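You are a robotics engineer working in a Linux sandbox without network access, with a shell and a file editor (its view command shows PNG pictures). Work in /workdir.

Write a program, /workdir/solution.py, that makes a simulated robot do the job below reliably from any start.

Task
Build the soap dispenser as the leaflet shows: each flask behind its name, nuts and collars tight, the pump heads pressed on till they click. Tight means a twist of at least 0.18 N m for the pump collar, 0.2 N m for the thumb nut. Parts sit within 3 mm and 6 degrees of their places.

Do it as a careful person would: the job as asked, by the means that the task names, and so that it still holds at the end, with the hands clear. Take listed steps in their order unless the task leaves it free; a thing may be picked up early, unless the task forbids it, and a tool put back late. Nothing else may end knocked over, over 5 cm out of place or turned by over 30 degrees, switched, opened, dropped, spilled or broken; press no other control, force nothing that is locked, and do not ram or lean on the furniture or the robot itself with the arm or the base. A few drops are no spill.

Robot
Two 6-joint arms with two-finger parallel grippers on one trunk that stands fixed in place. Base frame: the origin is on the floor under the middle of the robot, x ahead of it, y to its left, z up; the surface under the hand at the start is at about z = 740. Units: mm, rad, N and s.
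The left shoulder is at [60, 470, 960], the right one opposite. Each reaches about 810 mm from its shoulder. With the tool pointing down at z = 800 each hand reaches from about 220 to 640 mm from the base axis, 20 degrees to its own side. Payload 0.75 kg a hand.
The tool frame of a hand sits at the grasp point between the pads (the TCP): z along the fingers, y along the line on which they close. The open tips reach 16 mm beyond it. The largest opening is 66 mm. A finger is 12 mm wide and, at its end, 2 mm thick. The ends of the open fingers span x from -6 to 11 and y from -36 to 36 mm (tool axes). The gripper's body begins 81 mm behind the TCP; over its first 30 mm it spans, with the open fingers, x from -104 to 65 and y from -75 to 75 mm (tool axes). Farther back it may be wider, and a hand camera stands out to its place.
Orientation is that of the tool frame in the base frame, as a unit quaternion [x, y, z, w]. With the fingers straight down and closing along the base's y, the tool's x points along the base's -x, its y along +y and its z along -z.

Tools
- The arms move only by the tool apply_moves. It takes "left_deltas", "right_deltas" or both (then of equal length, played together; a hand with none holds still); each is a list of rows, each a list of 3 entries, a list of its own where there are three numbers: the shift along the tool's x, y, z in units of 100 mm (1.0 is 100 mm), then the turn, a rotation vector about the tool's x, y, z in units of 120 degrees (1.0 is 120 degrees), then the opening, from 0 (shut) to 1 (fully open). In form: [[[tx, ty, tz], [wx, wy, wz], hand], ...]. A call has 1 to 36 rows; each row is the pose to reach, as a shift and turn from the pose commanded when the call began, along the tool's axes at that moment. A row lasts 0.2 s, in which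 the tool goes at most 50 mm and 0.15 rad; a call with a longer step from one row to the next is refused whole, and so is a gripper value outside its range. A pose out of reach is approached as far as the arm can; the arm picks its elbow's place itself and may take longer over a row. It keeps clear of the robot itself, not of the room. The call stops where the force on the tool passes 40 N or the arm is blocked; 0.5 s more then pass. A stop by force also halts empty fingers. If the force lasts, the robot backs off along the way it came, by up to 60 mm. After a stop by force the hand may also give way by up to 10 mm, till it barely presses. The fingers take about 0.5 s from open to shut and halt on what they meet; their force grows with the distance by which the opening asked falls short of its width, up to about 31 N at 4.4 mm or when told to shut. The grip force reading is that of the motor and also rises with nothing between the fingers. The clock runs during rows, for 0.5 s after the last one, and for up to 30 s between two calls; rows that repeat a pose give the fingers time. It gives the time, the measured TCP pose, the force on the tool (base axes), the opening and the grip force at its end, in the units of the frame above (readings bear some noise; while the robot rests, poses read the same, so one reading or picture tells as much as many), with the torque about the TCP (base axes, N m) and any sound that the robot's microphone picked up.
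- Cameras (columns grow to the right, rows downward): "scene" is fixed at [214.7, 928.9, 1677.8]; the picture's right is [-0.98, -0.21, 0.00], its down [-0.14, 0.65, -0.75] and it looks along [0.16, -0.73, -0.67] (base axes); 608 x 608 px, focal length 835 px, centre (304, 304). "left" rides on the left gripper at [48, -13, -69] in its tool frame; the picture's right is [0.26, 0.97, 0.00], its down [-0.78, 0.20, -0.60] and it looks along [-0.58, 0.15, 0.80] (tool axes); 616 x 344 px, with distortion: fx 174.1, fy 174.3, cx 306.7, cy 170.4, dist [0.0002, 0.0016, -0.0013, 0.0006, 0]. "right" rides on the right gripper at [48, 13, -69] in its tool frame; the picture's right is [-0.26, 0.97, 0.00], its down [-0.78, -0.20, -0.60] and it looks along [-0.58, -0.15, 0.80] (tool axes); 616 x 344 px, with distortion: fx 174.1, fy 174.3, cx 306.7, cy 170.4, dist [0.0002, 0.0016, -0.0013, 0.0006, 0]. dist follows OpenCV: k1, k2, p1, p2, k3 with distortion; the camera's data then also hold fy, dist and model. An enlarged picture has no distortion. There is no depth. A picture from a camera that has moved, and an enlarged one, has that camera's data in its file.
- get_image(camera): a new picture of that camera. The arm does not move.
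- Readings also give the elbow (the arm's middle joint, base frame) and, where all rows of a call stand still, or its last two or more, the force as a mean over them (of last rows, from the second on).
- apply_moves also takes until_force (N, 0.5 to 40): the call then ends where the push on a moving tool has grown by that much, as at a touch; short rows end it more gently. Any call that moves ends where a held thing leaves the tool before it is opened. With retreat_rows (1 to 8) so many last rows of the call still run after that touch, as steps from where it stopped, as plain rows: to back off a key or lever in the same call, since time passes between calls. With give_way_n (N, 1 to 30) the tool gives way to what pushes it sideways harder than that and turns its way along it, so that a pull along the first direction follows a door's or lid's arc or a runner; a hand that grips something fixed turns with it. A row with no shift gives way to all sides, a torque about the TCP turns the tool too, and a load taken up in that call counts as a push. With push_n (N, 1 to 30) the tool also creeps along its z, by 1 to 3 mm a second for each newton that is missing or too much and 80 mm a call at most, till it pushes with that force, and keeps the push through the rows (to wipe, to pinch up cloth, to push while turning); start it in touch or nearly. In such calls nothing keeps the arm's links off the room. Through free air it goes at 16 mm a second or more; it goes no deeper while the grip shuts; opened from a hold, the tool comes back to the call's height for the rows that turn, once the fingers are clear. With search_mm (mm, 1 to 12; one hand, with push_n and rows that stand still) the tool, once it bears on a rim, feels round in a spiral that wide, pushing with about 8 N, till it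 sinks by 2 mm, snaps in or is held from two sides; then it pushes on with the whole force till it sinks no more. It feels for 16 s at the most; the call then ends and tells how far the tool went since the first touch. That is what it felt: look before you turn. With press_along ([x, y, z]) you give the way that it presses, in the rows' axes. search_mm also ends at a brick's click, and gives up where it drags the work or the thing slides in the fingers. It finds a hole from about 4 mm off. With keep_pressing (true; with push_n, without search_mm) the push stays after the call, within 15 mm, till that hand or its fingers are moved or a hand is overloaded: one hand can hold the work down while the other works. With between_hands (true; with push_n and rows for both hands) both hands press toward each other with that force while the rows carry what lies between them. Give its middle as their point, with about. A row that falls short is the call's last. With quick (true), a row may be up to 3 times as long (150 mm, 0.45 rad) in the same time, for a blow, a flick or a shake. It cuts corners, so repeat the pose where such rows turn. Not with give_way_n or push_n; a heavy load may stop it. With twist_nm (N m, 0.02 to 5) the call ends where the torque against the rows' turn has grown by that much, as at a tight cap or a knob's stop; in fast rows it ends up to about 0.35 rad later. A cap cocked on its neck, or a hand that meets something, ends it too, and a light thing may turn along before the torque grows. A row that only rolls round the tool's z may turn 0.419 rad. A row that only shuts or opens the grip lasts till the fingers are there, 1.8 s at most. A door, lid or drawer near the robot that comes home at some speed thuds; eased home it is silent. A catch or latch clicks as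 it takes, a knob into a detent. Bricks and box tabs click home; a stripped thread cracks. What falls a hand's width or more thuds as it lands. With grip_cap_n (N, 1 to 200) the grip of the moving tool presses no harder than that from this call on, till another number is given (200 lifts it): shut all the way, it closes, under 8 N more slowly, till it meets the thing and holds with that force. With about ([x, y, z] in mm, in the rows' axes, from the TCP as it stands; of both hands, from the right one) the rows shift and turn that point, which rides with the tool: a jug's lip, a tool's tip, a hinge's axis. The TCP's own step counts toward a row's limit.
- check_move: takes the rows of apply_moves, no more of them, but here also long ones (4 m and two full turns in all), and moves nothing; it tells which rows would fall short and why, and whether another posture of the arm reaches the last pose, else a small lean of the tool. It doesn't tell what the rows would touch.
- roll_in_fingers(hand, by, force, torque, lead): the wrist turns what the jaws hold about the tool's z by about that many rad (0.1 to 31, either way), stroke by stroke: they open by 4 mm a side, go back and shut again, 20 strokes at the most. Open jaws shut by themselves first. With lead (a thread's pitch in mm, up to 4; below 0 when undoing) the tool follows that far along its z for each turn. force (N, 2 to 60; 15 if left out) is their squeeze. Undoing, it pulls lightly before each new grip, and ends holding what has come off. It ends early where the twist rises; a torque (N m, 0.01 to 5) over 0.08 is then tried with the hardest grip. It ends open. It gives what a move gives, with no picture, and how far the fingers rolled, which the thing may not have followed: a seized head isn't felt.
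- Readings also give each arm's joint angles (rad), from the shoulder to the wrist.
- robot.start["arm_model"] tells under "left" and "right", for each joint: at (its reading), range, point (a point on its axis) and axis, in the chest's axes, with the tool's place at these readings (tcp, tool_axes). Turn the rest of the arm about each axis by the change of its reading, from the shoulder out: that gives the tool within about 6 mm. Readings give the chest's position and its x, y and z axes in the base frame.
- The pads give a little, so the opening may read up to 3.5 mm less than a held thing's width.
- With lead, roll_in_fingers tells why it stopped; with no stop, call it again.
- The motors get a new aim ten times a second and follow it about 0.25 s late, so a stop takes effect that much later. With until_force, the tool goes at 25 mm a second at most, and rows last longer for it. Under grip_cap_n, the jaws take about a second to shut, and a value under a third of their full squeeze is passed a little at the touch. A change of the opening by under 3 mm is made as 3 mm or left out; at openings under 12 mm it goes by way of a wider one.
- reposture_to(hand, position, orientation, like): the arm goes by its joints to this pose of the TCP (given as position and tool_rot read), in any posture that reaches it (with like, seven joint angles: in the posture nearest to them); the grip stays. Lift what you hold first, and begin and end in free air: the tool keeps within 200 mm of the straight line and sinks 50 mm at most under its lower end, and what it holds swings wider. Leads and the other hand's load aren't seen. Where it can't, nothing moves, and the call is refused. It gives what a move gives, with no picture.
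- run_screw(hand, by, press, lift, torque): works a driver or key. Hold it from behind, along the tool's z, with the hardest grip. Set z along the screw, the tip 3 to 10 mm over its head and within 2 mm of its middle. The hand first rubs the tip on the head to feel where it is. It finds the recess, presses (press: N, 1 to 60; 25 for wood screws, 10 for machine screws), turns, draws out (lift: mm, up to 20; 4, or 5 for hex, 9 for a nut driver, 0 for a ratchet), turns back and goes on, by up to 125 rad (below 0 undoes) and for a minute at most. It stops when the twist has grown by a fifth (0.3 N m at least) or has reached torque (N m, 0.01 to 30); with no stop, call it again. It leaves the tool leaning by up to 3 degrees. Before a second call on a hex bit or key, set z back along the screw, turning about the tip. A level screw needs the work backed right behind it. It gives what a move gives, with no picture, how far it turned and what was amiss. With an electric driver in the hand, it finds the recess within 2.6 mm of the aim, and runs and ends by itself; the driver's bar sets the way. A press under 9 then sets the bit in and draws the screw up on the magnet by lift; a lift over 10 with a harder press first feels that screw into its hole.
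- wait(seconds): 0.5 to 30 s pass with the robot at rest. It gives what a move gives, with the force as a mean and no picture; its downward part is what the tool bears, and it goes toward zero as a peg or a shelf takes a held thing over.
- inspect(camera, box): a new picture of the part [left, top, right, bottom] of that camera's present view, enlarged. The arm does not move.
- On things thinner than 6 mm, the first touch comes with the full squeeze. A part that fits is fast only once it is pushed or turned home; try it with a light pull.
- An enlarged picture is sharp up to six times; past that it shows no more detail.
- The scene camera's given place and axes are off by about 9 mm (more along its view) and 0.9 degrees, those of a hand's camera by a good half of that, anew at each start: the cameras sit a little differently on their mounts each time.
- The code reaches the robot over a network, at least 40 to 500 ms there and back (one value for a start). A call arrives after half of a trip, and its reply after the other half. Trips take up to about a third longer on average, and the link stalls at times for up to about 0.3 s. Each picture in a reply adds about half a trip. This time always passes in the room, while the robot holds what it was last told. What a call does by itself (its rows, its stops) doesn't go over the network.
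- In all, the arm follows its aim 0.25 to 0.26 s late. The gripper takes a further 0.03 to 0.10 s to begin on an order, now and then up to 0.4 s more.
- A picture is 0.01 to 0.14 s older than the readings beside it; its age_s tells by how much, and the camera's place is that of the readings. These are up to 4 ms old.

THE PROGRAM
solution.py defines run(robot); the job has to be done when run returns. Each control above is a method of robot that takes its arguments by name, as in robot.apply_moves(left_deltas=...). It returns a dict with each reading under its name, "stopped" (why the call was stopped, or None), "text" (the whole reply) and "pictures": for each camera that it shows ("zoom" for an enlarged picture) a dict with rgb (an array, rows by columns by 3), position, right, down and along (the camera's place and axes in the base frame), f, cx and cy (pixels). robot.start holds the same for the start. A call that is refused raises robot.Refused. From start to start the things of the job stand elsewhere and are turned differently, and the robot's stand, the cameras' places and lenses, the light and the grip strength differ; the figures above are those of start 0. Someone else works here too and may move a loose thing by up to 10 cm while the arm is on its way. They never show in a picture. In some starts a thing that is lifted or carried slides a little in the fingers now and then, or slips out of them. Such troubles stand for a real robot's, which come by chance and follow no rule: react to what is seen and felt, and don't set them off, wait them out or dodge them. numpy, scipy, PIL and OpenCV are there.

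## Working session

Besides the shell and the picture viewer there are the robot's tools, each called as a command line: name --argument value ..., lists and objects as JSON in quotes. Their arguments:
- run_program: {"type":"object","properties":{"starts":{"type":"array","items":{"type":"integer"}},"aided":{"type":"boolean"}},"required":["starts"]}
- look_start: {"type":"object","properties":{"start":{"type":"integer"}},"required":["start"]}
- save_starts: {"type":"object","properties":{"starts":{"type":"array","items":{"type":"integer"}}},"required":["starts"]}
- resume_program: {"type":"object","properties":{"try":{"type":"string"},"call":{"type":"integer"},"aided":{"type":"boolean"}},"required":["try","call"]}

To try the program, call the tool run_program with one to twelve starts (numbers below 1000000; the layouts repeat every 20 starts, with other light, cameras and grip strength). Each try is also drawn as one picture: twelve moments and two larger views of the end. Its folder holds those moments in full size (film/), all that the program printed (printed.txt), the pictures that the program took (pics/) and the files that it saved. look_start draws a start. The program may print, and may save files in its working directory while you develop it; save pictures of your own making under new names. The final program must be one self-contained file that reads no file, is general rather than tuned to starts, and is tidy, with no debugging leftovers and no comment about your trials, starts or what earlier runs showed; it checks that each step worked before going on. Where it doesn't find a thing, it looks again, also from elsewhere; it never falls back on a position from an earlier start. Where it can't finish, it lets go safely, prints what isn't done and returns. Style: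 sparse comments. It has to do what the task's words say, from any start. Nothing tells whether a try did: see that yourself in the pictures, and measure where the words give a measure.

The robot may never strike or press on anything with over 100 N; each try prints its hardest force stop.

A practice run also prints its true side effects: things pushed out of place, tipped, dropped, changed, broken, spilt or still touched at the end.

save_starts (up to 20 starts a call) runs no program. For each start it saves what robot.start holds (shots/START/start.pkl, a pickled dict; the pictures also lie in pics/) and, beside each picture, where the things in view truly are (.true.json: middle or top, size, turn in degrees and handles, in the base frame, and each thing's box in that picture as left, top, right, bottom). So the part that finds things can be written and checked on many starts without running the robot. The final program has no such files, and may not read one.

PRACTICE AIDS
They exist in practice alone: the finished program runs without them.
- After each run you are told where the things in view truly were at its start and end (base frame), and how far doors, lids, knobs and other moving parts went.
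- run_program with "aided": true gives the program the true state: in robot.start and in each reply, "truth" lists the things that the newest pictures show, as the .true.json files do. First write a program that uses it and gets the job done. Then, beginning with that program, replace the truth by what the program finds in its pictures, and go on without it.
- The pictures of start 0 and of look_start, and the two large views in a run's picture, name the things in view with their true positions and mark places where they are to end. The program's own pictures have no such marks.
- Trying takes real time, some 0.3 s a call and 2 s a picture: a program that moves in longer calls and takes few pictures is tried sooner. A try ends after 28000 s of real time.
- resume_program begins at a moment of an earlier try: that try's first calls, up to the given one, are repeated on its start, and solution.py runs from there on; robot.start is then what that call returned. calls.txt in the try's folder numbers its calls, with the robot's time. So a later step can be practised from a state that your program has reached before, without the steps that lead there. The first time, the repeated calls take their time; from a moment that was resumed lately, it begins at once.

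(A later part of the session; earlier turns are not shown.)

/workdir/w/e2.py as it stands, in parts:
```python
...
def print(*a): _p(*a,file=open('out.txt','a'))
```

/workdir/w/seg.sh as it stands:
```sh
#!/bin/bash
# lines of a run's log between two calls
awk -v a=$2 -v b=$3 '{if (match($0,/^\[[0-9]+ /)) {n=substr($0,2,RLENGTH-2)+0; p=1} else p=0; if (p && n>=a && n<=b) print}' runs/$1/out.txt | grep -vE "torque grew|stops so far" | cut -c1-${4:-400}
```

```bash
cd /workdir && w/seg.sh 018_start45 20 395 330 | grep -vE "sight .* True|reach_for ->" | cut -c1-330 | head -120
```

```text
[28 30s] CHECKPOINT find_stand 28
[28 30s] put tray -59.0 0.0 764.0 ========
[28 30s] survey left (-130, 240, 760)
[32 32s]   match tray 0.98/367 -0.5 -0.4 -2.1 0.1 -0.3 0.1 @ -164.0 240.0 752.0
[33 32s]   match shampoo flask 0.80/383 0.0 -0.0 -0.5 0.1 0.0 1.9 @ -60.0 200.0 752.0
[34 32s]   match body wash flask 0.87/356 2.1 2.0 -0.4 0.0 -0.2 7.9 @ 28.0 248.0 752.0
[35 32s]   match lotion flask 0.97/428 2.6 0.8 0.0 -0.0 -0.1 -2.6 @ -48.0 300.0 752.0
[35 32s] reach_for tray left cost 4.2 direct False tilt 20 az 90 at -164.5 239.6 752.0
[38 40s]   sight left False 0.95/42 0.0 0.0 0.0 | 0.0 0.0 0.0
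[38 40s]   match tray 0.90/141 -0.7 2.2 0.7 -0.1 -0.0 -0.5 @ -164.5 239.6 752.0
[41 42s]   sight left False 0.97/39 0.0 0.0 0.0 | 0.0 0.0 -0.0
[41 42s]   match tray 0.97/140 -1.0 -1.3 1.6 -0.1 -0.0 0.5 @ -165.1 241.8 752.7
[46 47s] take -> None width 2.0
[50 56s]   match tray 0.95/100 0.8 0.3 0.7 0.0 1.6 0.1 @ -139.1 40.1 789.3
[53 57s]   match tray 0.94/97 -0.6 0.0 -0.1 0.0 -1.2 0.1 @ -139.3 38.2 775.7
[53 57s]   pose err -0.7 2.4 24.9 1.5 0.3 0.0 az -90
[61 64s]   feel tray True |-1.2 -1.2 13.6|-1.1 -0.3 7.3|-0.3 1.2 4.3|-1.1 1.6 1.6|-0.5 1.4 1.5|0.7 0.5 0.0|1.2 0.1 0.0|1.3 0.1 0.1 rot 1.4 -0.2 0.0
[66 67s]   match tray 0.96/146 1.7 -0.6 1.1 0.1 0.0 0.6 @ -140.0 40.0 752.0
[66 67s] sits -> True tray -1.7 0.6 0.0 0.0 0.0 0.6
[66 67s] reach_for tray right cost 0.7 direct True tilt 10 az 91 at -138.3 39.4 752.0
[70 77s]   match tray 0.87/220 -0.1 -0.3 0.9 0.1 0.1 0.2 @ -138.3 39.4 752.0
[73 79s]   match tray 0.79/185 1.2 2.2 -1.0 -0.1 0.0 -1.1 @ -138.4 39.1 752.9
[79 84s] take -> None width 2.0
[82 87s]   match tray 0.79/113 1.0 -0.1 2.8 0.0 5.5 0.1 @ -55.1 -0.9 801.7
[85 89s]   match tray 0.62/91 -0.0 -0.1 0.1 0.0 0.0 0.0 @ -58.3 -0.7 778.5
[85 89s]   match tray 0.73/120 3.6 -0.3 0.8 0.1 -2.4 0.1 @ -58.3 -0.7 778.5
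[85 89s]   pose err -1.1 3.6 14.5 -1.7 0.2 -0.1 az 90
[103 104s]   feel tray True |1.8 -2.1 15.9|3.6 -0.1 18.0|5.7 1.7 16.1|4.1 1.8 11.1|1.8 1.0 6.8|1.2 1.6 6.2|1.5 2.1 5.5|1.1 2.1 3.3|0.6 1.2 0.7|0.4 1.4 -0.4|0.8 1.7 -0.4|0.9 1.9 -1.3|1.2 2.9 -3.1|0.9 3.0 -4.1|-0.3 1.7 -4.2|-0.4 -0.3 -4.0|-0.5 -2.9 -5.0|-0.5 -2.8 -5.0 rot -4.4 2.2 -0.2
[108 107s]   match tray 0.82/186 0.2 -0.1 -0.5 0.0 -0.0 -0.7 @ -59.0 0.0 764.0
[108 107s]   match tray 0.88/148 1.8 -0.2 -1.1 -2.0 2.0 0.0 @ -60.1 -3.4 763.9
[108 107s] sits -> True tray -0.2 0.1 0.0 0.0 0.0 -0.7
[108 107s] CHECKPOINT set_tray 108
[108 107s] put shampoo flask 0.0 60.0 764.0 ========
[108 107s] survey left (-20, 245, 790)
[112 115s] reach_for shampoo flask left cost 0.4 direct True tilt 37 az 45 at -60.0 200.0 752.0
[115 118s]   match shampoo flask 0.79/302 -1.0 -0.2 0.9 -0.0 0.0 -0.2 @ -60.0 200.0 752.0
[118 120s]   match shampoo flask 0.78/387 0.4 0.3 0.1 0.1 0.0 0.3 @ -61.0 199.7 752.9
[123 125s] take -> None width 22.1
[126 130s]   match shampoo flask 0.82/390 0.1 0.2 -0.4 -0.7 -0.1 -0.1 @ 1.4 59.3 835.9
[129 132s]   match shampoo flask 0.84/396 0.0 -0.0 -0.1 -0.1 -0.1 -0.0 @ -0.8 57.8 818.8
[129 132s]   pose err -0.7 -2.2 54.9 -0.6 -0.1 0.1 az -40
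[144 144s]   feel flask True |-0.1 -0.6 47.5|-0.1 -0.6 41.7|-0.4 -0.4 39.3|-0.2 -0.3 37.3|-0.7 -0.4 33.6|0.5 0.4 31.8|-0.1 0.8 28.6|-0.4 0.5 26.7|0.7 -0.1 21.9|0.6 -0.5 15.0|0.7 -0.3 7.9|0.7 -0.6 3.8|-0.6 0.3 -0.2|-0.2 -0.2 -0.2|0.4 -0.6 0.0 rot -0.7 -0.3 -0.3
[149 147s]   match shampoo flask 0.87/378 -0.2 -0.6 -0.3 -0.0 -0.1 -0.2 @ 0.0 60.0 764.0
[149 147s] sits -> True shampoo flask -0.2 -0.6 0.0 0.0 0.0 -0.2
[149 147s] put body wash flask 0.0 0.0 764.0 ========
[149 147s] survey left (-20, 245, 790)
[152 150s] reach_for body wash flask left cost 2.6 direct True tilt 44 az -19 at 30.1 250.0 752.0
[155 152s]   sight left False 0.61/117 0.0 0.0 0.0 | -0.0 -0.0 -0.0
[155 152s]   match body wash flask 0.72/145 -3.4 0.5 -0.8 -0.2 0.0 0.1 @ 30.1 250.0 752.0
[158 154s]   match body wash flask 0.83/262 3.0 0.4 0.9 0.0 -0.1 -0.3 @ 26.7 250.5 751.2
[162 158s] take -> None width 21.8
[165 162s]   match body wash flask 0.87/282 0.3 0.4 0.2 -0.5 0.3 1.1 @ -3.6 -5.2 834.1
[168 163s]   match body wash flask 0.88/285 -0.0 0.0 0.1 0.0 0.1 -0.1 @ -0.3 -2.6 820.7
[169 165s]   pose err -2.3 0.5 55.2 0.5 0.9 0.2 az -19
[188 180s]   feel flask True |0.5 -1.6 49.8|-0.7 0.0 41.5|-1.1 0.1 39.4|0.5 0.0 39.4|1.0 -0.7 39.0|-0.2 0.3 34.1|-0.1 0.1 33.6|0.3 -0.5 33.1|0.6 -0.9 33.3|0.1 0.2 29.6|-0.3 0.4 26.2|0.2 -0.2 22.7|0.2 0.0 14.4|-0.1 -0.1 8.4|-0.3 -0.1 2.9|-0.7 0.1 0.2|-0.5 0.2 -0.7|0.4 -0.1 -0.8|1.0 -0.3 -0.8 rot -0.1 1.1 -0.8
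[193 183s]   match body wash flask 0.83/274 -0.2 -0.3 0.3 0.0 -0.1 -0.4 @ 0.0 0.0 764.0
[193 183s]   match body wash flask 0.83/270 0.4 0.8 -0.0 1.3 -0.7 0.0 @ 0.0 -1.3 764.3
[193 183s] sits -> True body wash flask -0.3 0.2 0.0 0.0 0.0 -0.4
[193 183s] put lotion flask 0.0 -60.0 764.0 ========
[193 183s] survey left (-60, 280, 770)
[196 187s] reach_for lotion flask left cost 2.7 direct False tilt 30 az 7 at -45.4 300.8 752.0
[199 192s]   match lotion flask 0.93/395 -0.3 1.0 0.8 0.1 -0.1 -0.2 @ -45.4 300.8 752.0
[202 194s]   match lotion flask 0.90/422 0.3 -0.6 -0.3 -0.0 -0.1 0.2 @ -45.7 301.8 752.8
[208 199s] take -> None width 22.4
[211 204s]   match lotion flask 0.87/365 0.8 0.0 0.2 -0.6 -0.5 0.0 @ -143.3 -42.7 823.8
[214 205s]   match lotion flask 0.86/361 0.0 0.0 -0.0 -0.0 0.0 -0.0 @ -139.9 -41.0 807.8
[214 205s]   pose err 0.0 -1.0 55.8 -0.3 -0.2 -0.0 az -60
[225 214s]   feel flask True |-0.7 -1.0 43.8|-0.9 0.7 31.9|0.2 -0.4 19.8|0.0 0.2 10.3|0.2 -0.4 6.8|0.6 -0.6 3.9|-0.2 -0.2 2.3|-0.0 -0.4 1.0|-0.5 -0.1 -0.8|-0.1 -0.8 -0.9|0.7 -1.5 -1.1 rot -0.6 -0.2 -0.4
[230 217s]   match lotion flask 0.88/388 -1.5 0.7 0.5 -0.1 0.0 -0.7 @ -140.0 -40.0 752.0
[230 217s] sits -> True lotion flask -1.5 0.7 0.0 0.0 0.0 -0.7
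[230 217s] reach_for lotion flask right cost 0.0 direct True tilt 30 az 39 at -141.5 -39.3 752.0
[234 227s]   match lotion flask 0.88/393 -0.8 -0.2 0.7 0.1 -0.1 0.2 @ -141.5 -39.3 752.0
[237 228s]   match lotion flask 0.89/417 0.8 -0.1 -0.1 0.1 -0.1 -0.1 @ -142.3 -39.5 752.7
[242 233s] take -> None width 21.8
[245 236s]   match lotion flask 0.66/285 3.1 -0.2 2.3 0.9 0.4 1.3 @ 4.3 -61.8 830.9
[245 236s]   match lotion flask 0.58/249 1.9 -0.0 3.7 0.9 2.0 0.9 @ 4.3 -61.8 830.9
[248 238s]   match lotion flask 0.87/378 -0.3 0.1 0.3 1.2 -0.1 2.5 @ 3.5 -59.0 821.9
[249 239s]   pose err 2.1 3.3 56.8 0.4 -0.5 0.1 az 44
[269 255s]   feel flask True |-0.7 0.6 43.8|-0.9 0.8 41.4|0.7 0.5 41.8|-0.2 -0.2 38.5|0.4 -0.1 37.8|0.7 0.1 37.5|0.9 0.8 36.8|0.2 0.1 33.4|0.3 0.3 32.7|-0.2 -0.5 29.4|-0.2 -0.3 28.0|-0.1 -0.1 25.6|0.2 0.7 18.7|0.1 0.6 10.7|-0.8 -0.0 5.6|-1.1 -0.5 2.5|-0.6 0.0 0.9|0.1 0.8 0.2|1.2 1.6 -0.2|2.1 2.4 -0.3 rot 1.0 -1.0 0.6
[274 258s]   match lotion flask 0.86/379 0.3 -0.3 0.2 0.1 -0.1 0.4 @ 0.0 -60.0 764.0
[274 258s] sits -> True lotion flask 0.3 -0.3 0.0 0.0 0.0 0.4
[274 258s] CHECKPOINT set_flasks 274
[274 258s] put yoke -0.0 -0.3 854.1 ========
[274 258s] survey left (-150, 30, 760)
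[278 266s] reach_for yoke right cost 5.4 direct True tilt 44 az 90 at -205.3 0.0 764.0
[282 275s]   match yoke 0.94/217 -0.1 -0.0 0.1 0.1 0.0 0.2 @ -205.3 0.0 764.0
[285 277s]   match yoke 0.91/164 0.2 -0.4 -0.1 0.2 0.0 0.1 @ -205.4 -0.0 764.1
[291 283s] take -> None width 41.2
[294 286s]   sight right False 1.00/50 0.0 0.0 0.0 | -0.0 0.0 0.0
[294 286s]   match yoke 0.88/171 0.2 0.2 -0.1 -1.0 -0.1 0.3 @ 3.0 -5.6 904.4
[297 288s]   sight right False 1.00/57 0.0 0.0 0.0 | -0.0 0.0 0.0
[297 288s]   match yoke 0.85/164 -0.1 -0.0 0.0 -0.3 -0.1 0.1 @ 1.7 -1.5 888.9
[297 288s]   pose err 1.7 -1.1 34.8 -0.4 0.6 -0.2 az 89
[303 297s]   feel yoke False |0.0 -1.5 27.0|-0.3 -0.1 27.2|-0.4 0.1 27.3|w-1.6 2.3 30.3|w-3.0 3.2 27.2|-2.6 4.2 31.6 rot -0.2 -0.1 0.5
[306 298s]   sight right False 1.00/55 0.0 0.0 0.0 | -0.0 -0.0 -0.0
[306 298s]   match yoke 0.83/154 0.0 0.1 0.0 0.2 -0.3 -0.2 @ 2.8 -2.4 898.5
[309 299s]   sight right False 1.00/55 0.0 0.0 0.0 | -0.0 0.0 0.0
[309 299s]   match yoke 0.85/161 -0.1 0.0 -0.1 -0.2 -0.0 0.1 @ 2.4 -2.0 894.2
[309 299s]   pose err 2.4 -1.8 40.2 -0.2 -0.1 0.0 az 89
[337 326s]   feel yoke True |2.4 -1.8 33.5|-0.3 0.3 28.2|-0.6 0.3 27.3|-0.5 0.4 27.4|-0.3 0.6 27.5|0.2 1.0 27.7|0.3 1.3 27.4|-0.7 0.9 23.3|-0.7 0.9 23.3|-0.6 1.1 23.1|w-1.2 0.7 22.5|w-1.4 1.0 18.9|-1.6 1.1 18.9|-1.8 1.0 19.0|-1.6 1.0 19.0|-1.5 1.1 18.9|-0.7 0.7 19.0|-0.5 0.8 19.1|-0.2 1.0 14.7|1.0 1.0 9.9|1.2 0.5 5.4|0.8 0.7 3.1
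[342 329s]   match yoke 0.96/90 -0.4 1.5 -0.9 0.0 -0.0 0.1 @ -0.0 -0.3 854.1
[342 329s] sits -> True yoke -0.4 1.5 0.0 0.0 0.0 0.1
[342 329s] CHECKPOINT set_yoke 342
[342 329s] put nut 0.0 110.1 865.0 ========
[342 329s] survey right (-130, -240, 760)
[346 333s]   match nut 0.86/160 0.5 1.5 -0.3 0.0 -0.0 0.0 @ -187.0 -189.0 752.0
[347 333s]   match nut 0.78/141 -1.0 -0.7 -0.5 -0.0 0.0 0.0 @ -193.0 -264.0 752.0
[348 333s]   match head 0.90/228 0.3 1.0 0.6 0.0 -0.0 -0.4 @ -120.0 -180.0 752.0
[349 333s]   match head 0.89/229 3.4 -0.9 0.8 0.1 -0.0 1.2 @ -124.0 -304.0 752.0
[350 333s]   match head 0.90/256 -0.1 1.9 0.6 0.0 -0.0 1.9 @ -120.0 -244.0 752.0
[351 333s]   match collar 0.86/122 3.0 0.8 0.1 0.0 -0.1 -0.0 @ -52.0 -180.0 752.0
[352 333s]   match collar 0.89/121 2.7 0.6 -0.2 0.0 -0.0 -0.0 @ -52.0 -243.0 752.0
[353 333s]   match collar 0.88/121 2.5 0.3 -0.6 -0.0 -0.0 0.0 @ -52.0 -306.0 752.0
[353 333s] reach_for nut right cost 2.7 direct False tilt 30 az -120 at -194.0 -264.7 752.0
[356 346s]   sight right False 0.96/76 0.0 0.0 0.0 | -0.0 0.0 -0.0
[356 346s]   match nut 0.93/190 -1.9 -2.1 1.3 0.0 0.0 -0.0 @ -194.0 -264.7 752.0
[359 348s]   sight right False 0.98/52 0.0 0.0 0.0 | 0.0 -0.0 -0.0
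[359 348s]   match nut 0.95/196 0.1 0.6 -0.2 0.0 0.0 -0.0 @ -196.0 -266.8 753.3
[364 352s] take -> None width 24.8
[367 354s]   match nut 0.94/145 -0.4 -0.1 0.1 0.4 -0.3 -0.2 @ -188.9 -130.1 791.1
```

```bash
cd /workdir && python3 - <<'EOF'
import glob,re
for f in sorted(glob.glob('runs/018_*/out.txt')):
    L=open(f).read().split('\n');print('==',f[14:16])
    for i,l in enumerate(L):
        if 'sits -> ' in l and ('flask' in l or 'yoke' in l): print('   ',l.split('->')[1].replace(' 0.0 0.0 0.0','')[:50],end=';')
        if 'reach_for yoke' in l: print('\n  ',l[:80])
        if 'feel yoke' in l:
            seg=l.split('|')[1:]
            z=[('w' if s[0]=='w' else '')+'%.0f'%float(s.split()[2]) for s in seg]
            print('  ',L[i-1].split('pose err')[1],l.split()[4],' '.join(z),'rot',l.split('rot')[1])
    print()
EOF
```

```text
== 40
     True shampoo flask 0.4 -0.1 0.4;     True body wash flask 0.0 -0.0 0.8;     True lotion flask 0.2 0.4 0.5;
   [200 230s] reach_for yoke left cost 3.2 direct True tilt 30 az 90 at -205.3 0.0 
    1.7 -0.6 39.8 -0.0 -0.1 -0.3 az -90 True 33 30 27 25 24 22 20 16 10 4 2 2 2 rot  0.6 -0.1 0.2
     True yoke 0.9 0.5 0.0;
== 41
     True shampoo flask -0.4 -0.4 0.9;     True body wash flask 0.6 0.1 0.3;     True lotion flask 0.1 0.5 0.2;
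   [209 206s] reach_for yoke left cost 3.1 direct True tilt 37 az 90 at -205.3 0.0 
    -1.9 0.6 41.9 0.1 0.4 0.1 az -90 True 35 31 28 26 22 21 19 16 11 5 4 4 3 3 3 rot  1.3 0.9 0.4
     True yoke -0.2 0.0 -0.0;
== 42
     True shampoo flask -0.0 0.7 -0.8;     True body wash flask 0.1 0.1 -1.1;     True lotion flask -0.9 -0.7 0.2;
   [206 192s] reach_for yoke left cost 4.9 direct True tilt 44 az -90 at -205.3 0.0
    0.4 0.5 41.3 -0.1 0.2 0.2 az -89 True 34 29 25 25 24 21 20 17 14 8 4 3 3 2 rot  -0.6 -0.2 -0.3
     True yoke 0.2 -1.0 -0.0;
== 43
     True shampoo flask 0.2 0.2 -0.3;     True body wash flask -0.4 -0.4 0.0;     True lotion flask 1.0 0.4 -0.1;
   [206 191s] reach_for yoke left cost 3.0 direct True tilt 30 az 90 at -205.3 0.0 
    -1.2 0.2 40.1 0.0 0.1 0.3 az -90 True 32 28 28 26 24 22 19 17 16 13 8 4 2 1 1 1 rot  0.4 0.5 0.3
     True yoke -0.7 0.4 -0.1;
== 44
     True shampoo flask -0.5 0.7 -0.1;     True body wash flask -0.3 -0.3 1.0;     True lotion flask -0.7 -0.8 1.0;
   [214 227s] reach_for yoke left cost 4.2 direct True tilt 37 az -90 at -205.3 0.0
    0.3 -1.3 41.9 -0.4 0.5 0.1 az -90 True 35 30 24 22 23 22 17 15 10 4 2 3 2 2 2 rot  -1.1 -0.3 0.1
     True yoke -0.9 -0.5 0.0;
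== 45
     True shampoo flask -0.2 -0.6 -0.2;     True body wash flask -0.3 0.2 -0.4;     True lotion flask -1.5 0.7 -0.7;     True lotion flask 0.3 -0.3 0.4;
   [278 266s] reach_for yoke right cost 5.4 direct True tilt 44 az 90 at -205.3 0.0
    1.7 -1.1 34.8 -0.4 0.6 -0.2 az 89 False 27 27 27 w30 w27 32 rot  -0.2 -0.1 0.5
    2.4 -1.8 40.2 -0.2 -0.1 0.0 az 89 True 34 28 27 27 28 28 27 23 23 23 w22 w19 19 19 19 19 19 19 15 10 5 3 3 3 3 3 3 3 rot  2.3 -1.3 0.4
     True yoke -0.4 1.5 0.1;
== 46
     True shampoo flask 0.1 -0.5 -0.3;     True body wash flask 0.0 -0.3 -1.3;     True lotion flask -0.3 0.6 -1.4;
   [226 320s] reach_for yoke right cost 4.1 direct True tilt 30 az 90 at -205.3 0.0
    3.1 -1.6 39.0 -0.4 0.2 -0.1 az 90 False 33 28 26 25 22 20 18 15 9 5 5 4 w4 w4 w4 w4 w5 w5 w4 w5 4 rot  0.2 -0.2 0.0
    2.8 -1.8 28.6 -1.7 0.0 0.0 az 90 False 28 26 26 26 25 25 24 23 23 23 w23 w23 w23 w23 w23 w23 w23 w23 23 rot  -0.5 -0.7 -0.2
    1.8 -1.9 33.5 -0.4 0.0 -0.1 az 90 False 31 32 25 24 24 w24 w23 w23 w23 w24 w18 18 18 18 17 16 15 8 5 5 5 5 5 5 w5 w5 w5 w5 w5 w5 w5 w5 5 rot  1.7 -1.0 0.2
     True yoke -1.3 -0.5 0.0;
== 47
     True shampoo flask 0.5 0.4 -0.4;     True body wash flask 0.7 0.1 -0.2;     True lotion flask -0.3 0.1 -2.0;
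   [250 259s] reach_for yoke left cost 5.1 direct True tilt 44 az -90 at -205.3 0.0
    0.7 -1.2 36.4 0.5 0.5 0.2 az -90 True 32 27 27 24 24 24 w16 16 14 10 6 3 3 3 3 3 3 3 rot  -1.3 -0.0 -0.7
     True yoke -0.6 -0.2 -0.1;
== 48
     True shampoo flask -0.4 0.2 -0.1;     True body wash flask 0.5 -0.6 0.5;     True lotion flask -0.7 0.8 -0.2;
   [210 208s] reach_for yoke left cost 3.0 direct True tilt 37 az 90 at -205.3 0.0 
    0.9 1.7 41.8 0.3 0.2 -0.3 az -90 True 33 29 27 25 23 21 19 17 14 8 3 3 3 rot  0.7 0.2 0.3
     True yoke -0.6 0.5 -0.0;
== 49
     True shampoo flask -0.3 -0.2 -0.0;     True body wash flask -0.7 0.6 -0.0;     True lotion flask 0.3 0.3 -0.7;
   [206 190s] reach_for yoke left cost 4.9 direct True tilt 44 az -90 at -205.3 0.0
    1.6 0.1 41.0 -0.3 0.3 0.1 az -90 True 31 28 28 28 27 26 22 23 23 w18 18 18 18 18 14 10 7 4 4 3 3 3 3 3 4 rot  -2.5 -0.8 -0.1
     True yoke -0.6 -1.0 0.1;
== 50
     True shampoo flask -0.3 0.5 0.6;     True body wash flask -0.4 0.1 1.1;     True lotion flask -0.7 -0.8 0.5;
   [203 184s] reach_for yoke left cost 3.7 direct True tilt 30 az 90 at -205.3 0.0 
    0.5 0.3 41.2 0.0 -0.1 0.2 az -90 False 36 32 26 25 23 23 23 w23 w23 w23 w23 w23 w23 w23 w24 23 rot  1.1 0.3 0.1
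    -3.1 0.6 38.6 0.1 -0.0 0.3 az -90 False 28 28 28 26 23 23 22 20 20 20 w19 w18 w21 w24 24 rot  0.6 0.6 -0.1
    -1.7 -0.1 36.6 -0.2 -0.1 0.1 az -90 False 29 29 29 27 22 22 22 w25 w26 w27 25 rot  0.0 0.2 0.1
     False yoke 2.3 4.9 23.5 0.0 -0.2 -0.0;
   [283 284s] reach_for yoke left cost 3.7 direct True tilt 37 az -90 at -2.0 -5.3 
    -1.2 -1.4 33.1 -0.2 -0.3 0.3 az -89 False 33 33 31 28 27 27 25 25 26 w23 23 23 23 22 20 18 18 18 18 15 15 15 w14 w14 w14 w14 w14 w14 w14 w14 14 rot  2.2 2.1 -0.1
    -2.2 -1.5 33.3 -0.6 -1.2 0.1 az -89 False 31 29 27 27 27 28 23 23 23 w26 w24 w24 w23 23 rot  -0.1 -0.4 0.2
    0.2 1.9 41.1 0.2 0.4 -0.2 az -89 True 35 29 26 24 23 21 20 17 17 15 10 9 8 w8 w8 w8 w8 w8 w8 w8 w1 1 1 1 rot  0.9 0.3 0.8
     True yoke -0.5 0.6 -0.2;
== 51
     True shampoo flask 0.8 0.3 0.0;     True body wash flask -0.7 -0.1 0.7;     True lotion flask -0.4 -0.5 -1.0;
   [221 207s] reach_for yoke right cost 5.3 direct True tilt 44 az 90 at -205.3 0.0
    3.4 -2.3 43.5 -0.5 -0.3 -0.1 az 90 True 29 28 29 28 26 25 23 22 22 22 w20 w11 11 11 5 4 3 3 3 3 1 1 1 rot  0.6 -0.7 0.1
     True yoke -0.9 -0.3 -0.1;
```

```bash
cd /workdir && grep -h "feel yoke" runs/018_start50/out.txt | cut -c1-520; grep -h "feel yoke" runs/018_start46/out.txt | cut -c1-420 | sed -n 2p; w/seg.sh 018_start50 206 300 120 | grep -v "feel yoke"
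```

```text
[237 237s]   feel yoke False |0.1 -0.7 35.7|0.3 -1.0 31.8|-0.2 0.8 25.5|0.4 0.6 25.3|0.8 0.1 22.8|1.2 -1.1 23.1|1.6 -1.5 23.1|w2.1 -0.9 22.9|w1.6 -0.4 22.9|w2.7 -1.4 23.0|w1.4 -0.8 23.2|w2.7 -1.4 22.9|w1.6 1.5 23.1|w2.6 -1.9 22.9|w3.4 2.9 23.5|3.6 -0.2 22.8 rot 1.1 0.3 0.1
[258 260s]   feel yoke False |-0.5 -0.2 27.7|-0.5 -0.6 27.8|-0.4 -0.7 27.7|-0.4 -1.1 26.2|-1.1 -0.6 23.4|-0.8 -0.8 23.2|-0.9 -1.0 21.8|-1.4 -0.7 19.7|-0.5 -0.3 19.5|0.3 -0.6 19.5|w0.8 1.2 19.3|w0.4 3.2 17.9|w0.5 -1.2 21.2|w3.7 5.1 23.9|3.7 4.6 23.8 rot 0.6 0.6 -0.1
[275 278s]   feel yoke False |0.5 1.6 29.4|0.4 1.7 29.0|2.0 1.1 28.9|1.3 0.2 27.3|-0.7 1.1 22.5|-0.8 0.6 22.2|-0.3 -0.3 22.4|w-0.5 -3.5 25.0|w-1.2 -2.0 25.9|w-1.8 -6.3 27.1|-2.7 -4.8 25.0 rot 0.0 0.2 0.1
[330 340s]   feel yoke False |0.2 0.8 33.2|0.8 -1.1 33.2|0.6 -0.7 30.7|-0.3 -0.6 27.8|-0.3 -0.8 27.3|-0.1 -0.9 27.3|-0.5 -0.3 25.3|-0.2 -0.5 25.4|0.5 -0.6 25.8|w-0.1 -0.4 23.3|-0.2 -0.4 23.3|-0.1 -0.4 23.2|0.1 -0.4 22.9|0.5 -0.5 22.5|0.3 -0.3 19.7|-0.1 -0.1 18.1|-0.0 -0.3 18.1|0.4 -0.4 17.9|0.9 -0.5 17.8|0.3 -0.2 14.7|0.7 -0.9 14.7|1.4 -1.0 14.6|w1.2 -1.0 14.5|w1.4 -1.2 14.5|w2.0 -1.0 14.2|w2.1 -1.2 14.3|w1.7 -1.1 14.1|w2.6 -1.3 14.3|w2.3 -1.3 13.8|w3.1 -2.0 14.0|3.0 -1.9 13.9 rot 2.2 2.1 -0.1
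[350 362s]   feel yoke False |1.8 1.4 31.2|1.4 1.9 28.7|-0.0 0.2 27.1|0.1 -0.1 27.1|0.3 -0.4 27.3|0.3 -1.6 27.6|-1.8 -0.6 23.3|-1.9 -0.6 23.1|-1.9 -0.8 23.3|w1.0 -1.6 26.3|w-0.1 2.0 23.9|w-2.5 -3.5 23.6|w0.0 3.2 23.1|0.2 1.4 23.2 rot -0.1 -0.4 0.2
[380 401s]   feel yoke True |-0.6 -1.0 34.9|1.1 0.3 29.0|0.1 0.7 26.0|0.6 0.9 23.8|0.5 0.7 22.6|1.0 0.7 21.2|1.3 0.9 19.6|1.6 0.6 17.4|1.6 0.1 17.0|1.3 0.4 14.6|0.6 0.2 9.8|1.1 -0.1 8.6|1.3 -0.1 8.5|w1.6 -0.2 8.5|w1.7 -0.2 8.4|w2.6 -0.3 8.3|w1.8 0.3 8.4|w3.9 -0.4 8.1|w1.6 1.1 7.9|w4.1 -0.4 7.5|w-0.5 0.6 1.3|-0.3 -0.2 1.3|0.2 -0.7 1.3|0.4 -0.8 1.4 rot 0.9 0.3 0.8
[289 435s]   feel yoke False |2.6 -2.2 28.0|3.0 -2.2 26.4|2.7 -2.0 25.9|2.3 -0.6 25.9|0.8 -0.1 25.3|0.2 0.8 24.9|0.2 0.6 24.2|0.3 0.5 23.1|0.4 0.8 23.0|0.3 0.8 22.9|w-3.1 -0.8 23.3|w-3.1 0.3 22.8|w-3.5 -0.2 23.3|w-3.8 0.6 23.2|w-1.5 -1.0 23.4|w-3.1 0.2 22.9|w-0.2 -1.2 23.1|w-6.6 1.6 23.0|-7.3 0.8 23.4 rot -0.5 -0.7 -0.2
[206 189s]   sight left True 0.86/568 0.2 -1.1 -1.6 | -0.3 -0.1 0.0
[206 189s]   match yoke 0.99/268 0.0 0.1 -0.0 -0.0 -0.0 -0.1 @ -205.3 0.0 764.0
[209 191s]   sight left True 0.81/457 0.1 -0.1 0.2 | -0.0 0.0 -0.1
[209 191s]   match yoke 0.99/274 -0.0 0.0 -0.0 0.1 -0.0 0.1 @ -205.3 0.1 764.0
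[213 195s] reach_for -> None 0.1 1.0 0.2
[214 196s] take -> None width 41.3
[218 205s]   sight left True 0.90/89 -1.1 1.0 -1.0 | 0.4 0.2 -0.2
[218 205s]   match yoke 0.93/238 -0.4 0.3 -1.1 -0.6 0.2 0.1 @ -1.0 1.2 915.0
[221 207s]   sight left True 0.86/107 0.1 0.1 -0.2 | 0.0 0.1 0.1
[221 207s]   match yoke 0.97/245 0.2 -0.2 -0.4 0.3 0.1 0.1 @ -0.1 -1.0 895.1
[221 207s]   pose err 0.5 0.3 41.2 0.0 -0.1 0.2 az -90
[240 238s]   sight left True 0.89/106 -0.1 -0.2 0.1 | -0.0 0.0 0.0
[240 238s]   match yoke 0.97/247 0.1 -0.1 -0.3 0.0 0.2 -0.1 @ 2.1 0.8 900.4
[243 239s]   sight left True 0.90/109 0.3 0.1 -0.1 | 0.0 -0.1 0.0
[243 239s]   match yoke 0.97/248 0.1 -0.1 -0.1 0.1 0.0 -0.0 @ 3.4 -1.1 892.7
[243 239s]   pose err -3.1 0.6 38.6 0.1 -0.0 0.3 az -90
[261 261s]   sight left True 0.95/105 -0.5 0.0 -0.3 | 0.1 0.1 -0.0
[261 261s]   match yoke 0.97/250 0.1 0.0 0.0 0.1 1.1 -0.1 @ -1.5 -0.6 900.6
[264 262s]   sight left True 0.90/120 0.5 0.1 -0.1 | -0.0 -0.0 0.1
[264 262s]   match yoke 0.96/248 0.0 -0.0 -0.1 0.1 0.0 -0.0 @ 2.0 -0.4 890.7
[264 262s]   pose err -1.7 -0.1 36.6 -0.2 -0.1 0.1 az -90
[280 281s]   sight left True 0.82/176 0.2 -0.2 1.4 | -0.1 -0.1 0.1
[280 281s]   match yoke 0.48/90 -5.5 0.4 0.1 0.0 -0.0 0.2 @ 0.2 -0.4 854.1
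[280 281s]   match yoke 0.98/261 -0.6 -0.5 -1.8 0.1 0.3 0.1 @ -2.0 -5.2 878.3
[283 284s]   sight left True 0.75/1214 -0.4 -0.1 0.2 | 0.1 -0.0 -0.2
[283 284s]   match yoke 0.40/237 -0.5 1.3 -0.6 0.0 0.0 -0.2 @ 0.2 -0.4 854.1
[283 284s]   match yoke 0.99/701 -0.0 -0.1 -0.7 0.1 0.5 -0.1 @ -2.0 -5.2 878.3
[283 284s] sits -> False yoke 2.3 4.9 23.5 0.0 -0.2 -0.0
[283 284s] reach_for yoke left cost 3.7 direct True tilt 37 az -90 at -2.0 -5.3 877.6
[286 288s]   sight left True 0.86/252 0.9 0.6 -0.3 | 0.0 -0.1 0.2
[286 288s]   match yoke 0.99/248 -0.2 0.2 -0.4 0.1 -0.0 0.0 @ -2.0 -5.3 877.6
[289 289s]   sight left True 0.82/166 0.4 0.3 -0.4 | 0.1 -0.1 -0.0
[289 289s]   match yoke 0.98/235 0.3 0.3 0.3 0.0 -0.0 0.1 @ -2.3 -5.2 877.2
[292 292s] reach_for -> None -1.7 -1.0 0.5
[293 293s] take -> None width 41.3
[296 294s]   sight left True 0.90/81 -0.3 -0.2 0.2 | -0.1 0.1 -0.0
[296 294s]   match yoke 0.90/186 -0.1 -0.2 -0.3 0.7 0.1 -0.2 @ -1.2 -0.7 899.8
[299 296s]   sight left True 0.85/101 0.4 0.1 -0.2 | 0.0 -0.0 0.1
[299 296s]   match yoke 0.92/192 0.0 0.1 0.1 -0.0 0.0 0.1 @ 1.4 1.1 887.3
[299 296s]   pose err -1.2 -1.4 33.1 -0.2 -0.3 0.3 az -89
```

```bash
cd /workdir && cat > w/fe.py <<'EOF'
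import glob,re,sys
run,kind=sys.argv[1:3]
for f in sorted(glob.glob('runs/%s_*/out.txt'%run)):
    L=open(f).read().split('\n');side=''
    for i,l in enumerate(L):
        if 'reach_for' in l and 'cost' in l: side=l.split(' cost')[0].split()[-1][0]+l.split('tilt ')[1].split()[0];direct='direct True' in l
        if 'pose err' in l: pe=l.split('pose err')[1].split()
        if 'feel '+kind in l and direct:
            seg=l.split(' rot')[0].split('|')[1:]
            z=[('w' if s[0]=='w' else '')+'%.0f'%float(s.split()[2]) for s in seg]
            print(f.split('start')[1][:-8],l.split()[0][1:],side,'az',pe[-1],'lean',pe[3],pe[4],l.split()[4][0],' '.join(z[int(sys.argv[3]) if len(sys.argv)>3 else 0:]))
EOF
python3 w/fe.py 018 head 1; echo; python3 w/fe.py 018 collar 2
```

```text
40 1026 l37 az -30 lean -0.5 -0.3 T 18 15 13 12 9 8 6 3 1 -1 -0 -0
40 1104 l30 az -30 lean -0.4 -0.2 T 16 14 12 11 9 7 4 2 0 0 0
40 1146 r37 az -10 lean 0.3 -0.2 T 12 12 8 5 4 2 -0 -0 -1 -1 -1
41 1203 l30 az -30 lean -0.3 -0.9 T 16 13 12 11 9 8 6 6 5 4 2 2 2
41 1282 l30 az -20 lean -0.4 -1.0 T 16 16 15 13 12 11 10 9 8 4 3 1 1 1
41 1382 l37 az -30 lean -0.3 -1.0 T 16 16 12 12 12 11 w12 w10 w7 7 7 8 7 5 2 2 2 2
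42 1199 l37 az -30 lean -0.4 -0.3 T 17 17 16 14 11 8 7 7 4 4 4 4 w2 2 2 2
42 1283 l30 az -30 lean -0.3 -0.3 T 14 14 14 15 11 10 10 9 6 4 4 4 w1 1 1 2
42 1330 r44 az -10 lean 0.4 0.0 F 16 14 12 10 10 5 5 5 w14 w12 w10 w14 w10 10
42 1350 r44 az -9 lean 0.6 0.0 T 18 16 14 11 12 9 6 6 4 2 0 0 0
43 1204 l20 az -33 lean -0.6 -0.5 T 13 11 9 9 8 6 4 1 0 0 0
43 1301 l30 az 11 lean -0.6 -0.7 T 15 14 12 12 11 9 8 7 5 5 5 3 3 0 -1 -0 -1
43 1381 l30 az -30 lean -0.1 -0.4 F 14 15 15 15 11 11 9 8 8 8 w11 w8 w10 w8 w9 9
43 1395 l30 az -31 lean -0.7 -1.2 F 11 9 9 9 w11 w12 12
43 1411 l30 az -31 lean -0.3 -0.8 F 14 12 12 9 8 8 8 w11 11
44 1167 l37 az -29 lean -0.4 -0.6 T 18 15 12 11 9 7 5 2 1 1 1
44 1242 l37 az -29 lean -0.5 -0.4 T 17 15 13 12 9 6 5 4 2 0 0 0
44 1286 r37 az -1 lean 0.8 -0.5 T 18 15 10 8 6 4 3 1 -1 -1 -1
46 1138 r44 az -1 lean 0.4 -0.0 F 17 14 14 12 11 10 9 10 w10 w10 w10 w10 w10 w9 w10 w9 9
46 1154 r44 az -2 lean 0.2 0.2 F 16 14 9 9 9 w9 w9 10
46 1177 r44 az -2 lean 0.4 -0.0 F 14 11 10 9 9 9 w10 w11 w9 w11 w9 w11 w9 w11 11
46 1255 l37 az -29 lean 0.3 -0.2 F 16 15 13 11 11 11 w11 w10 w14 14
46 1276 l37 az -29 lean -0.2 -0.9 F 17 14 14 15 15 11 10 10 w10 w10 w10 w10 w10 10
46 1294 l37 az -29 lean 0.1 -0.6 F 16 14 12 13 10 10 10 w10 w10 w12 12
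46 1370 l37 az -29 lean 0.4 -0.8 F 17 14 14 11 12 11 w11 w9 10
46 1388 l37 az -29 lean -0.4 -0.6 F 14 14 11 12 11 10 10 10 w10 10
46 1418 l37 az -29 lean -0.3 -1.0 T 16 15 15 15 11 10 10 10 w10 w10 w10 w10 w10 w10 w9 w2 3 3 3 2 1 1 0
46 1454 l37 az -31 lean -0.2 -1.3 T -2 -2 -2
46 1498 l37 az -30 lean 0.2 -1.0 T 12 7 6 4 1 -1 -1 -2 -2 -2
47 1402 l44 az -25 lean 0.5 0.1 T 18 15 11 11 9 8 5 3 1 0 0 -0
47 1476 l30 az -31 lean 0.0 -0.5 T 13 11 9 6 6 5 4 4 1 1 -1 -1 -1
47 1553 r44 az 19 lean 1.2 -0.2 T 20 16 14 11 10 9 8 4 1 1 0 0
49 1246 l44 az -25 lean -0.7 -0.1 F 12 9 9 10 w9 w9 w9 9
49 1275 l44 az -24 lean -0.6 -1.0 T 18 16 14 14 15 14 14 13 10 10 10 w7 7 6 5 5 3 1 0 -1 -1 -1
49 1354 l30 az -31 lean -0.5 -0.7 T 14 14 14 13 9 10 7 7 6 4 1 -0 0 -1 -1 -1
49 1397 r44 az 21 lean 0.6 -0.4 F 13 13 12 10 10 10 w11 w11 w9 w10 w10 w10 11
49 1425 r44 az 23 lean 0.0 -0.2 T 16 14 14 13 10 9 9 7 5 5 6 w5 w2 3 4 4 2 1 0 0 0
50 1202 l37 az -25 lean 0.2 0.0 T 17 15 12 11 10 10 10 w10 w10 w10 w10 w10 w10 w1 1 1 0
50 1284 l30 az -3 lean 0.3 -0.5 T 14 13 12 12 9 7 5 3 2 1 0 0
50 1331 r44 az -1 lean 0.6 -0.4 T 18 12 11 11 6 5 5 4 2 0 0 1
51 1197 r44 az 20 lean 0.2 -0.4 T 15 15 12 12 11 8 9 4 4 3 0 0 0
51 1270 l37 az -29 lean -0.7 -0.5 T 19 16 11 10 10 8 5 3 0 -0 -0 -0
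51 1317 r37 az 0 lean 0.2 0.1 T 16 16 13 13 10 10 10 w10 w2 1 1 0 1 0

40 689 r37 az 70 lean -1.4 0.4 T 16 12 11 9 8 5 3 0 -1 -1 -1
40 819 l30 az -50 lean -0.7 -0.5 T 16 14 12 9 7 5 4 1 -0 -0 -0
40 920 r30 az 41 lean -0.2 -0.9 T 17 15 12 11 10 10 w4 4 4 3 0 -1 -2 -2
41 790 l44 az -10 lean -0.4 0.9 F 17 14 13 13 13 w12 w12 w12 w12 w12 w12 w12 w12 12
41 810 l44 az -10 lean -1.1 0.7 T 23 18 15 14 11 9 7 5 2 0 0 0
41 955 l30 az -20 lean -0.7 -0.5 T 16 15 13 11 8 6 4 1 1 1
41 1056 r44 az 50 lean -1.3 -0.8 T 16 16 16 11 10 10 7 8 7 6 4 4 1 1 1
42 720 r37 az 70 lean -0.6 0.6 T 18 14 9 8 6 7 -0 -0 -0
42 951 l30 az -20 lean -0.2 -0.9 T 16 14 13 10 6 4 4 2 1 0 0
42 1056 r30 az 51 lean -0.8 -0.7 T 16 16 11 11 10 w6 6 5 5 5 5 5 5 5 w-0 -0 -0 -0
43 771 l37 az -69 lean 0.3 -0.7 F 20 18 14 14 14 14 w14 w14 w14 w14 w14 w14 w14 w14 14
43 790 l37 az -69 lean 0.4 -0.6 T 16 15 13 10 9 7 5 2 0 0 0
43 917 l30 az -50 lean 0.6 -0.5 T 17 14 14 12 9 6 5 2 -0 -0 -0
43 1011 r37 az 50 lean -0.8 0.4 F 16 14 12 13 13 w14 14
43 1040 r37 az 50 lean -0.7 -0.2 T 15 14 12 12 11 11 8 9 6 6 7 w7 w4 4 4 4 5 1 1 1 0
44 729 r44 az 11 lean 0.5 0.5 T 15 15 12 8 5 5 5 w1 1 -0 -0 -0
44 929 l30 az -40 lean 0.1 -1.3 T 16 15 13 10 8 6 3 1 0 0
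44 1031 r30 az 40 lean -0.7 -0.9 T 16 15 13 13 12 12 9 8 7 6 4 3 3 2 1 1 1
45 1309 r37 az 50 lean -1.3 -0.4 F 13 12 12 12 w13 w13 w13 w13 w12 w13 w12 w13 13
45 1330 r37 az 50 lean -0.1 0.1 F 14 11 11 11 w11 w11 w11 w11 w11 w11 w11 w11 11
45 1352 r37 az 50 lean 0.2 1.1 T 26 14 12 10 9 6 5 4 4 2 1 -0 -1 -1
45 1503 l37 az -60 lean 0.3 -0.3 F 15 13 13 14 w18 w13 w22 w16 w23 w24 24
45 1533 l37 az -60 lean 0.4 0.2 T 18 15 13 14 13 13 10 8 8 8 w8 w4 4 7 7 7 3 3 2 0 0 0
46 798 r30 az 70 lean -0.9 0.4 T 16 13 12 10 7 5 2 1 -0 -0 -1 -1 -1
46 914 r37 az 81 lean -0.5 0.3 T 13 13 11 11 7 4 4 0 0 0
46 1017 r30 az 41 lean -0.2 -0.6 F 16 15 13 12 12 12 w11 w11 w11 w11 w12 w12 w11 w12 12
46 1035 r30 az 41 lean 0.3 -1.3 T 18 15 12 12 12 w4 4 2 1 1
47 909 l37 az -70 lean 0.5 -1.4 T 16 16 16 13 13 11 7 8 8 w9 w6 6 6 4 2 2 2
47 1139 l30 az -40 lean 0.1 -1.1 T 16 15 12 11 8 5 4 2 0 0 0
47 1246 r37 az 30 lean 0.5 0.1 T 17 14 13 10 11 8 5 5 3 0 0 0
49 825 l30 az -51 lean 0.6 -0.8 T 15 14 14 14 15 14 10 8 6 6 4 4 -0 -1 -0
49 1022 l30 az -40 lean 0.1 -0.9 T 17 14 13 11 8 6 4 2 -0 -0 -0
49 1127 r44 az 40 lean -0.7 -0.6 T 17 16 16 14 15 12 9 8 6 3 3 -1 -1 -1
50 840 r44 az 31 lean -0.9 -0.5 T 17 12 9 4 2 0 0 0
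50 987 l30 az -30 lean -0.4 -0.9 T 16 14 12 11 9 8 5 3 1 1 1
50 1084 r37 az 51 lean -1.3 -0.2 T 17 13 11 8 6 3 2 1 1 0
51 752 r37 az 70 lean -1.1 0.0 T 18 16 12 12 9 6 5 3 0 -1 -1 -1
51 989 l30 az -40 lean -0.1 -1.0 T 17 14 13 10 8 6 3 2 -0 -0 -0
51 1089 r30 az 41 lean -0.1 -1.4 T 17 16 15 12 11 8 6 4 1 -1 -1 -1
```

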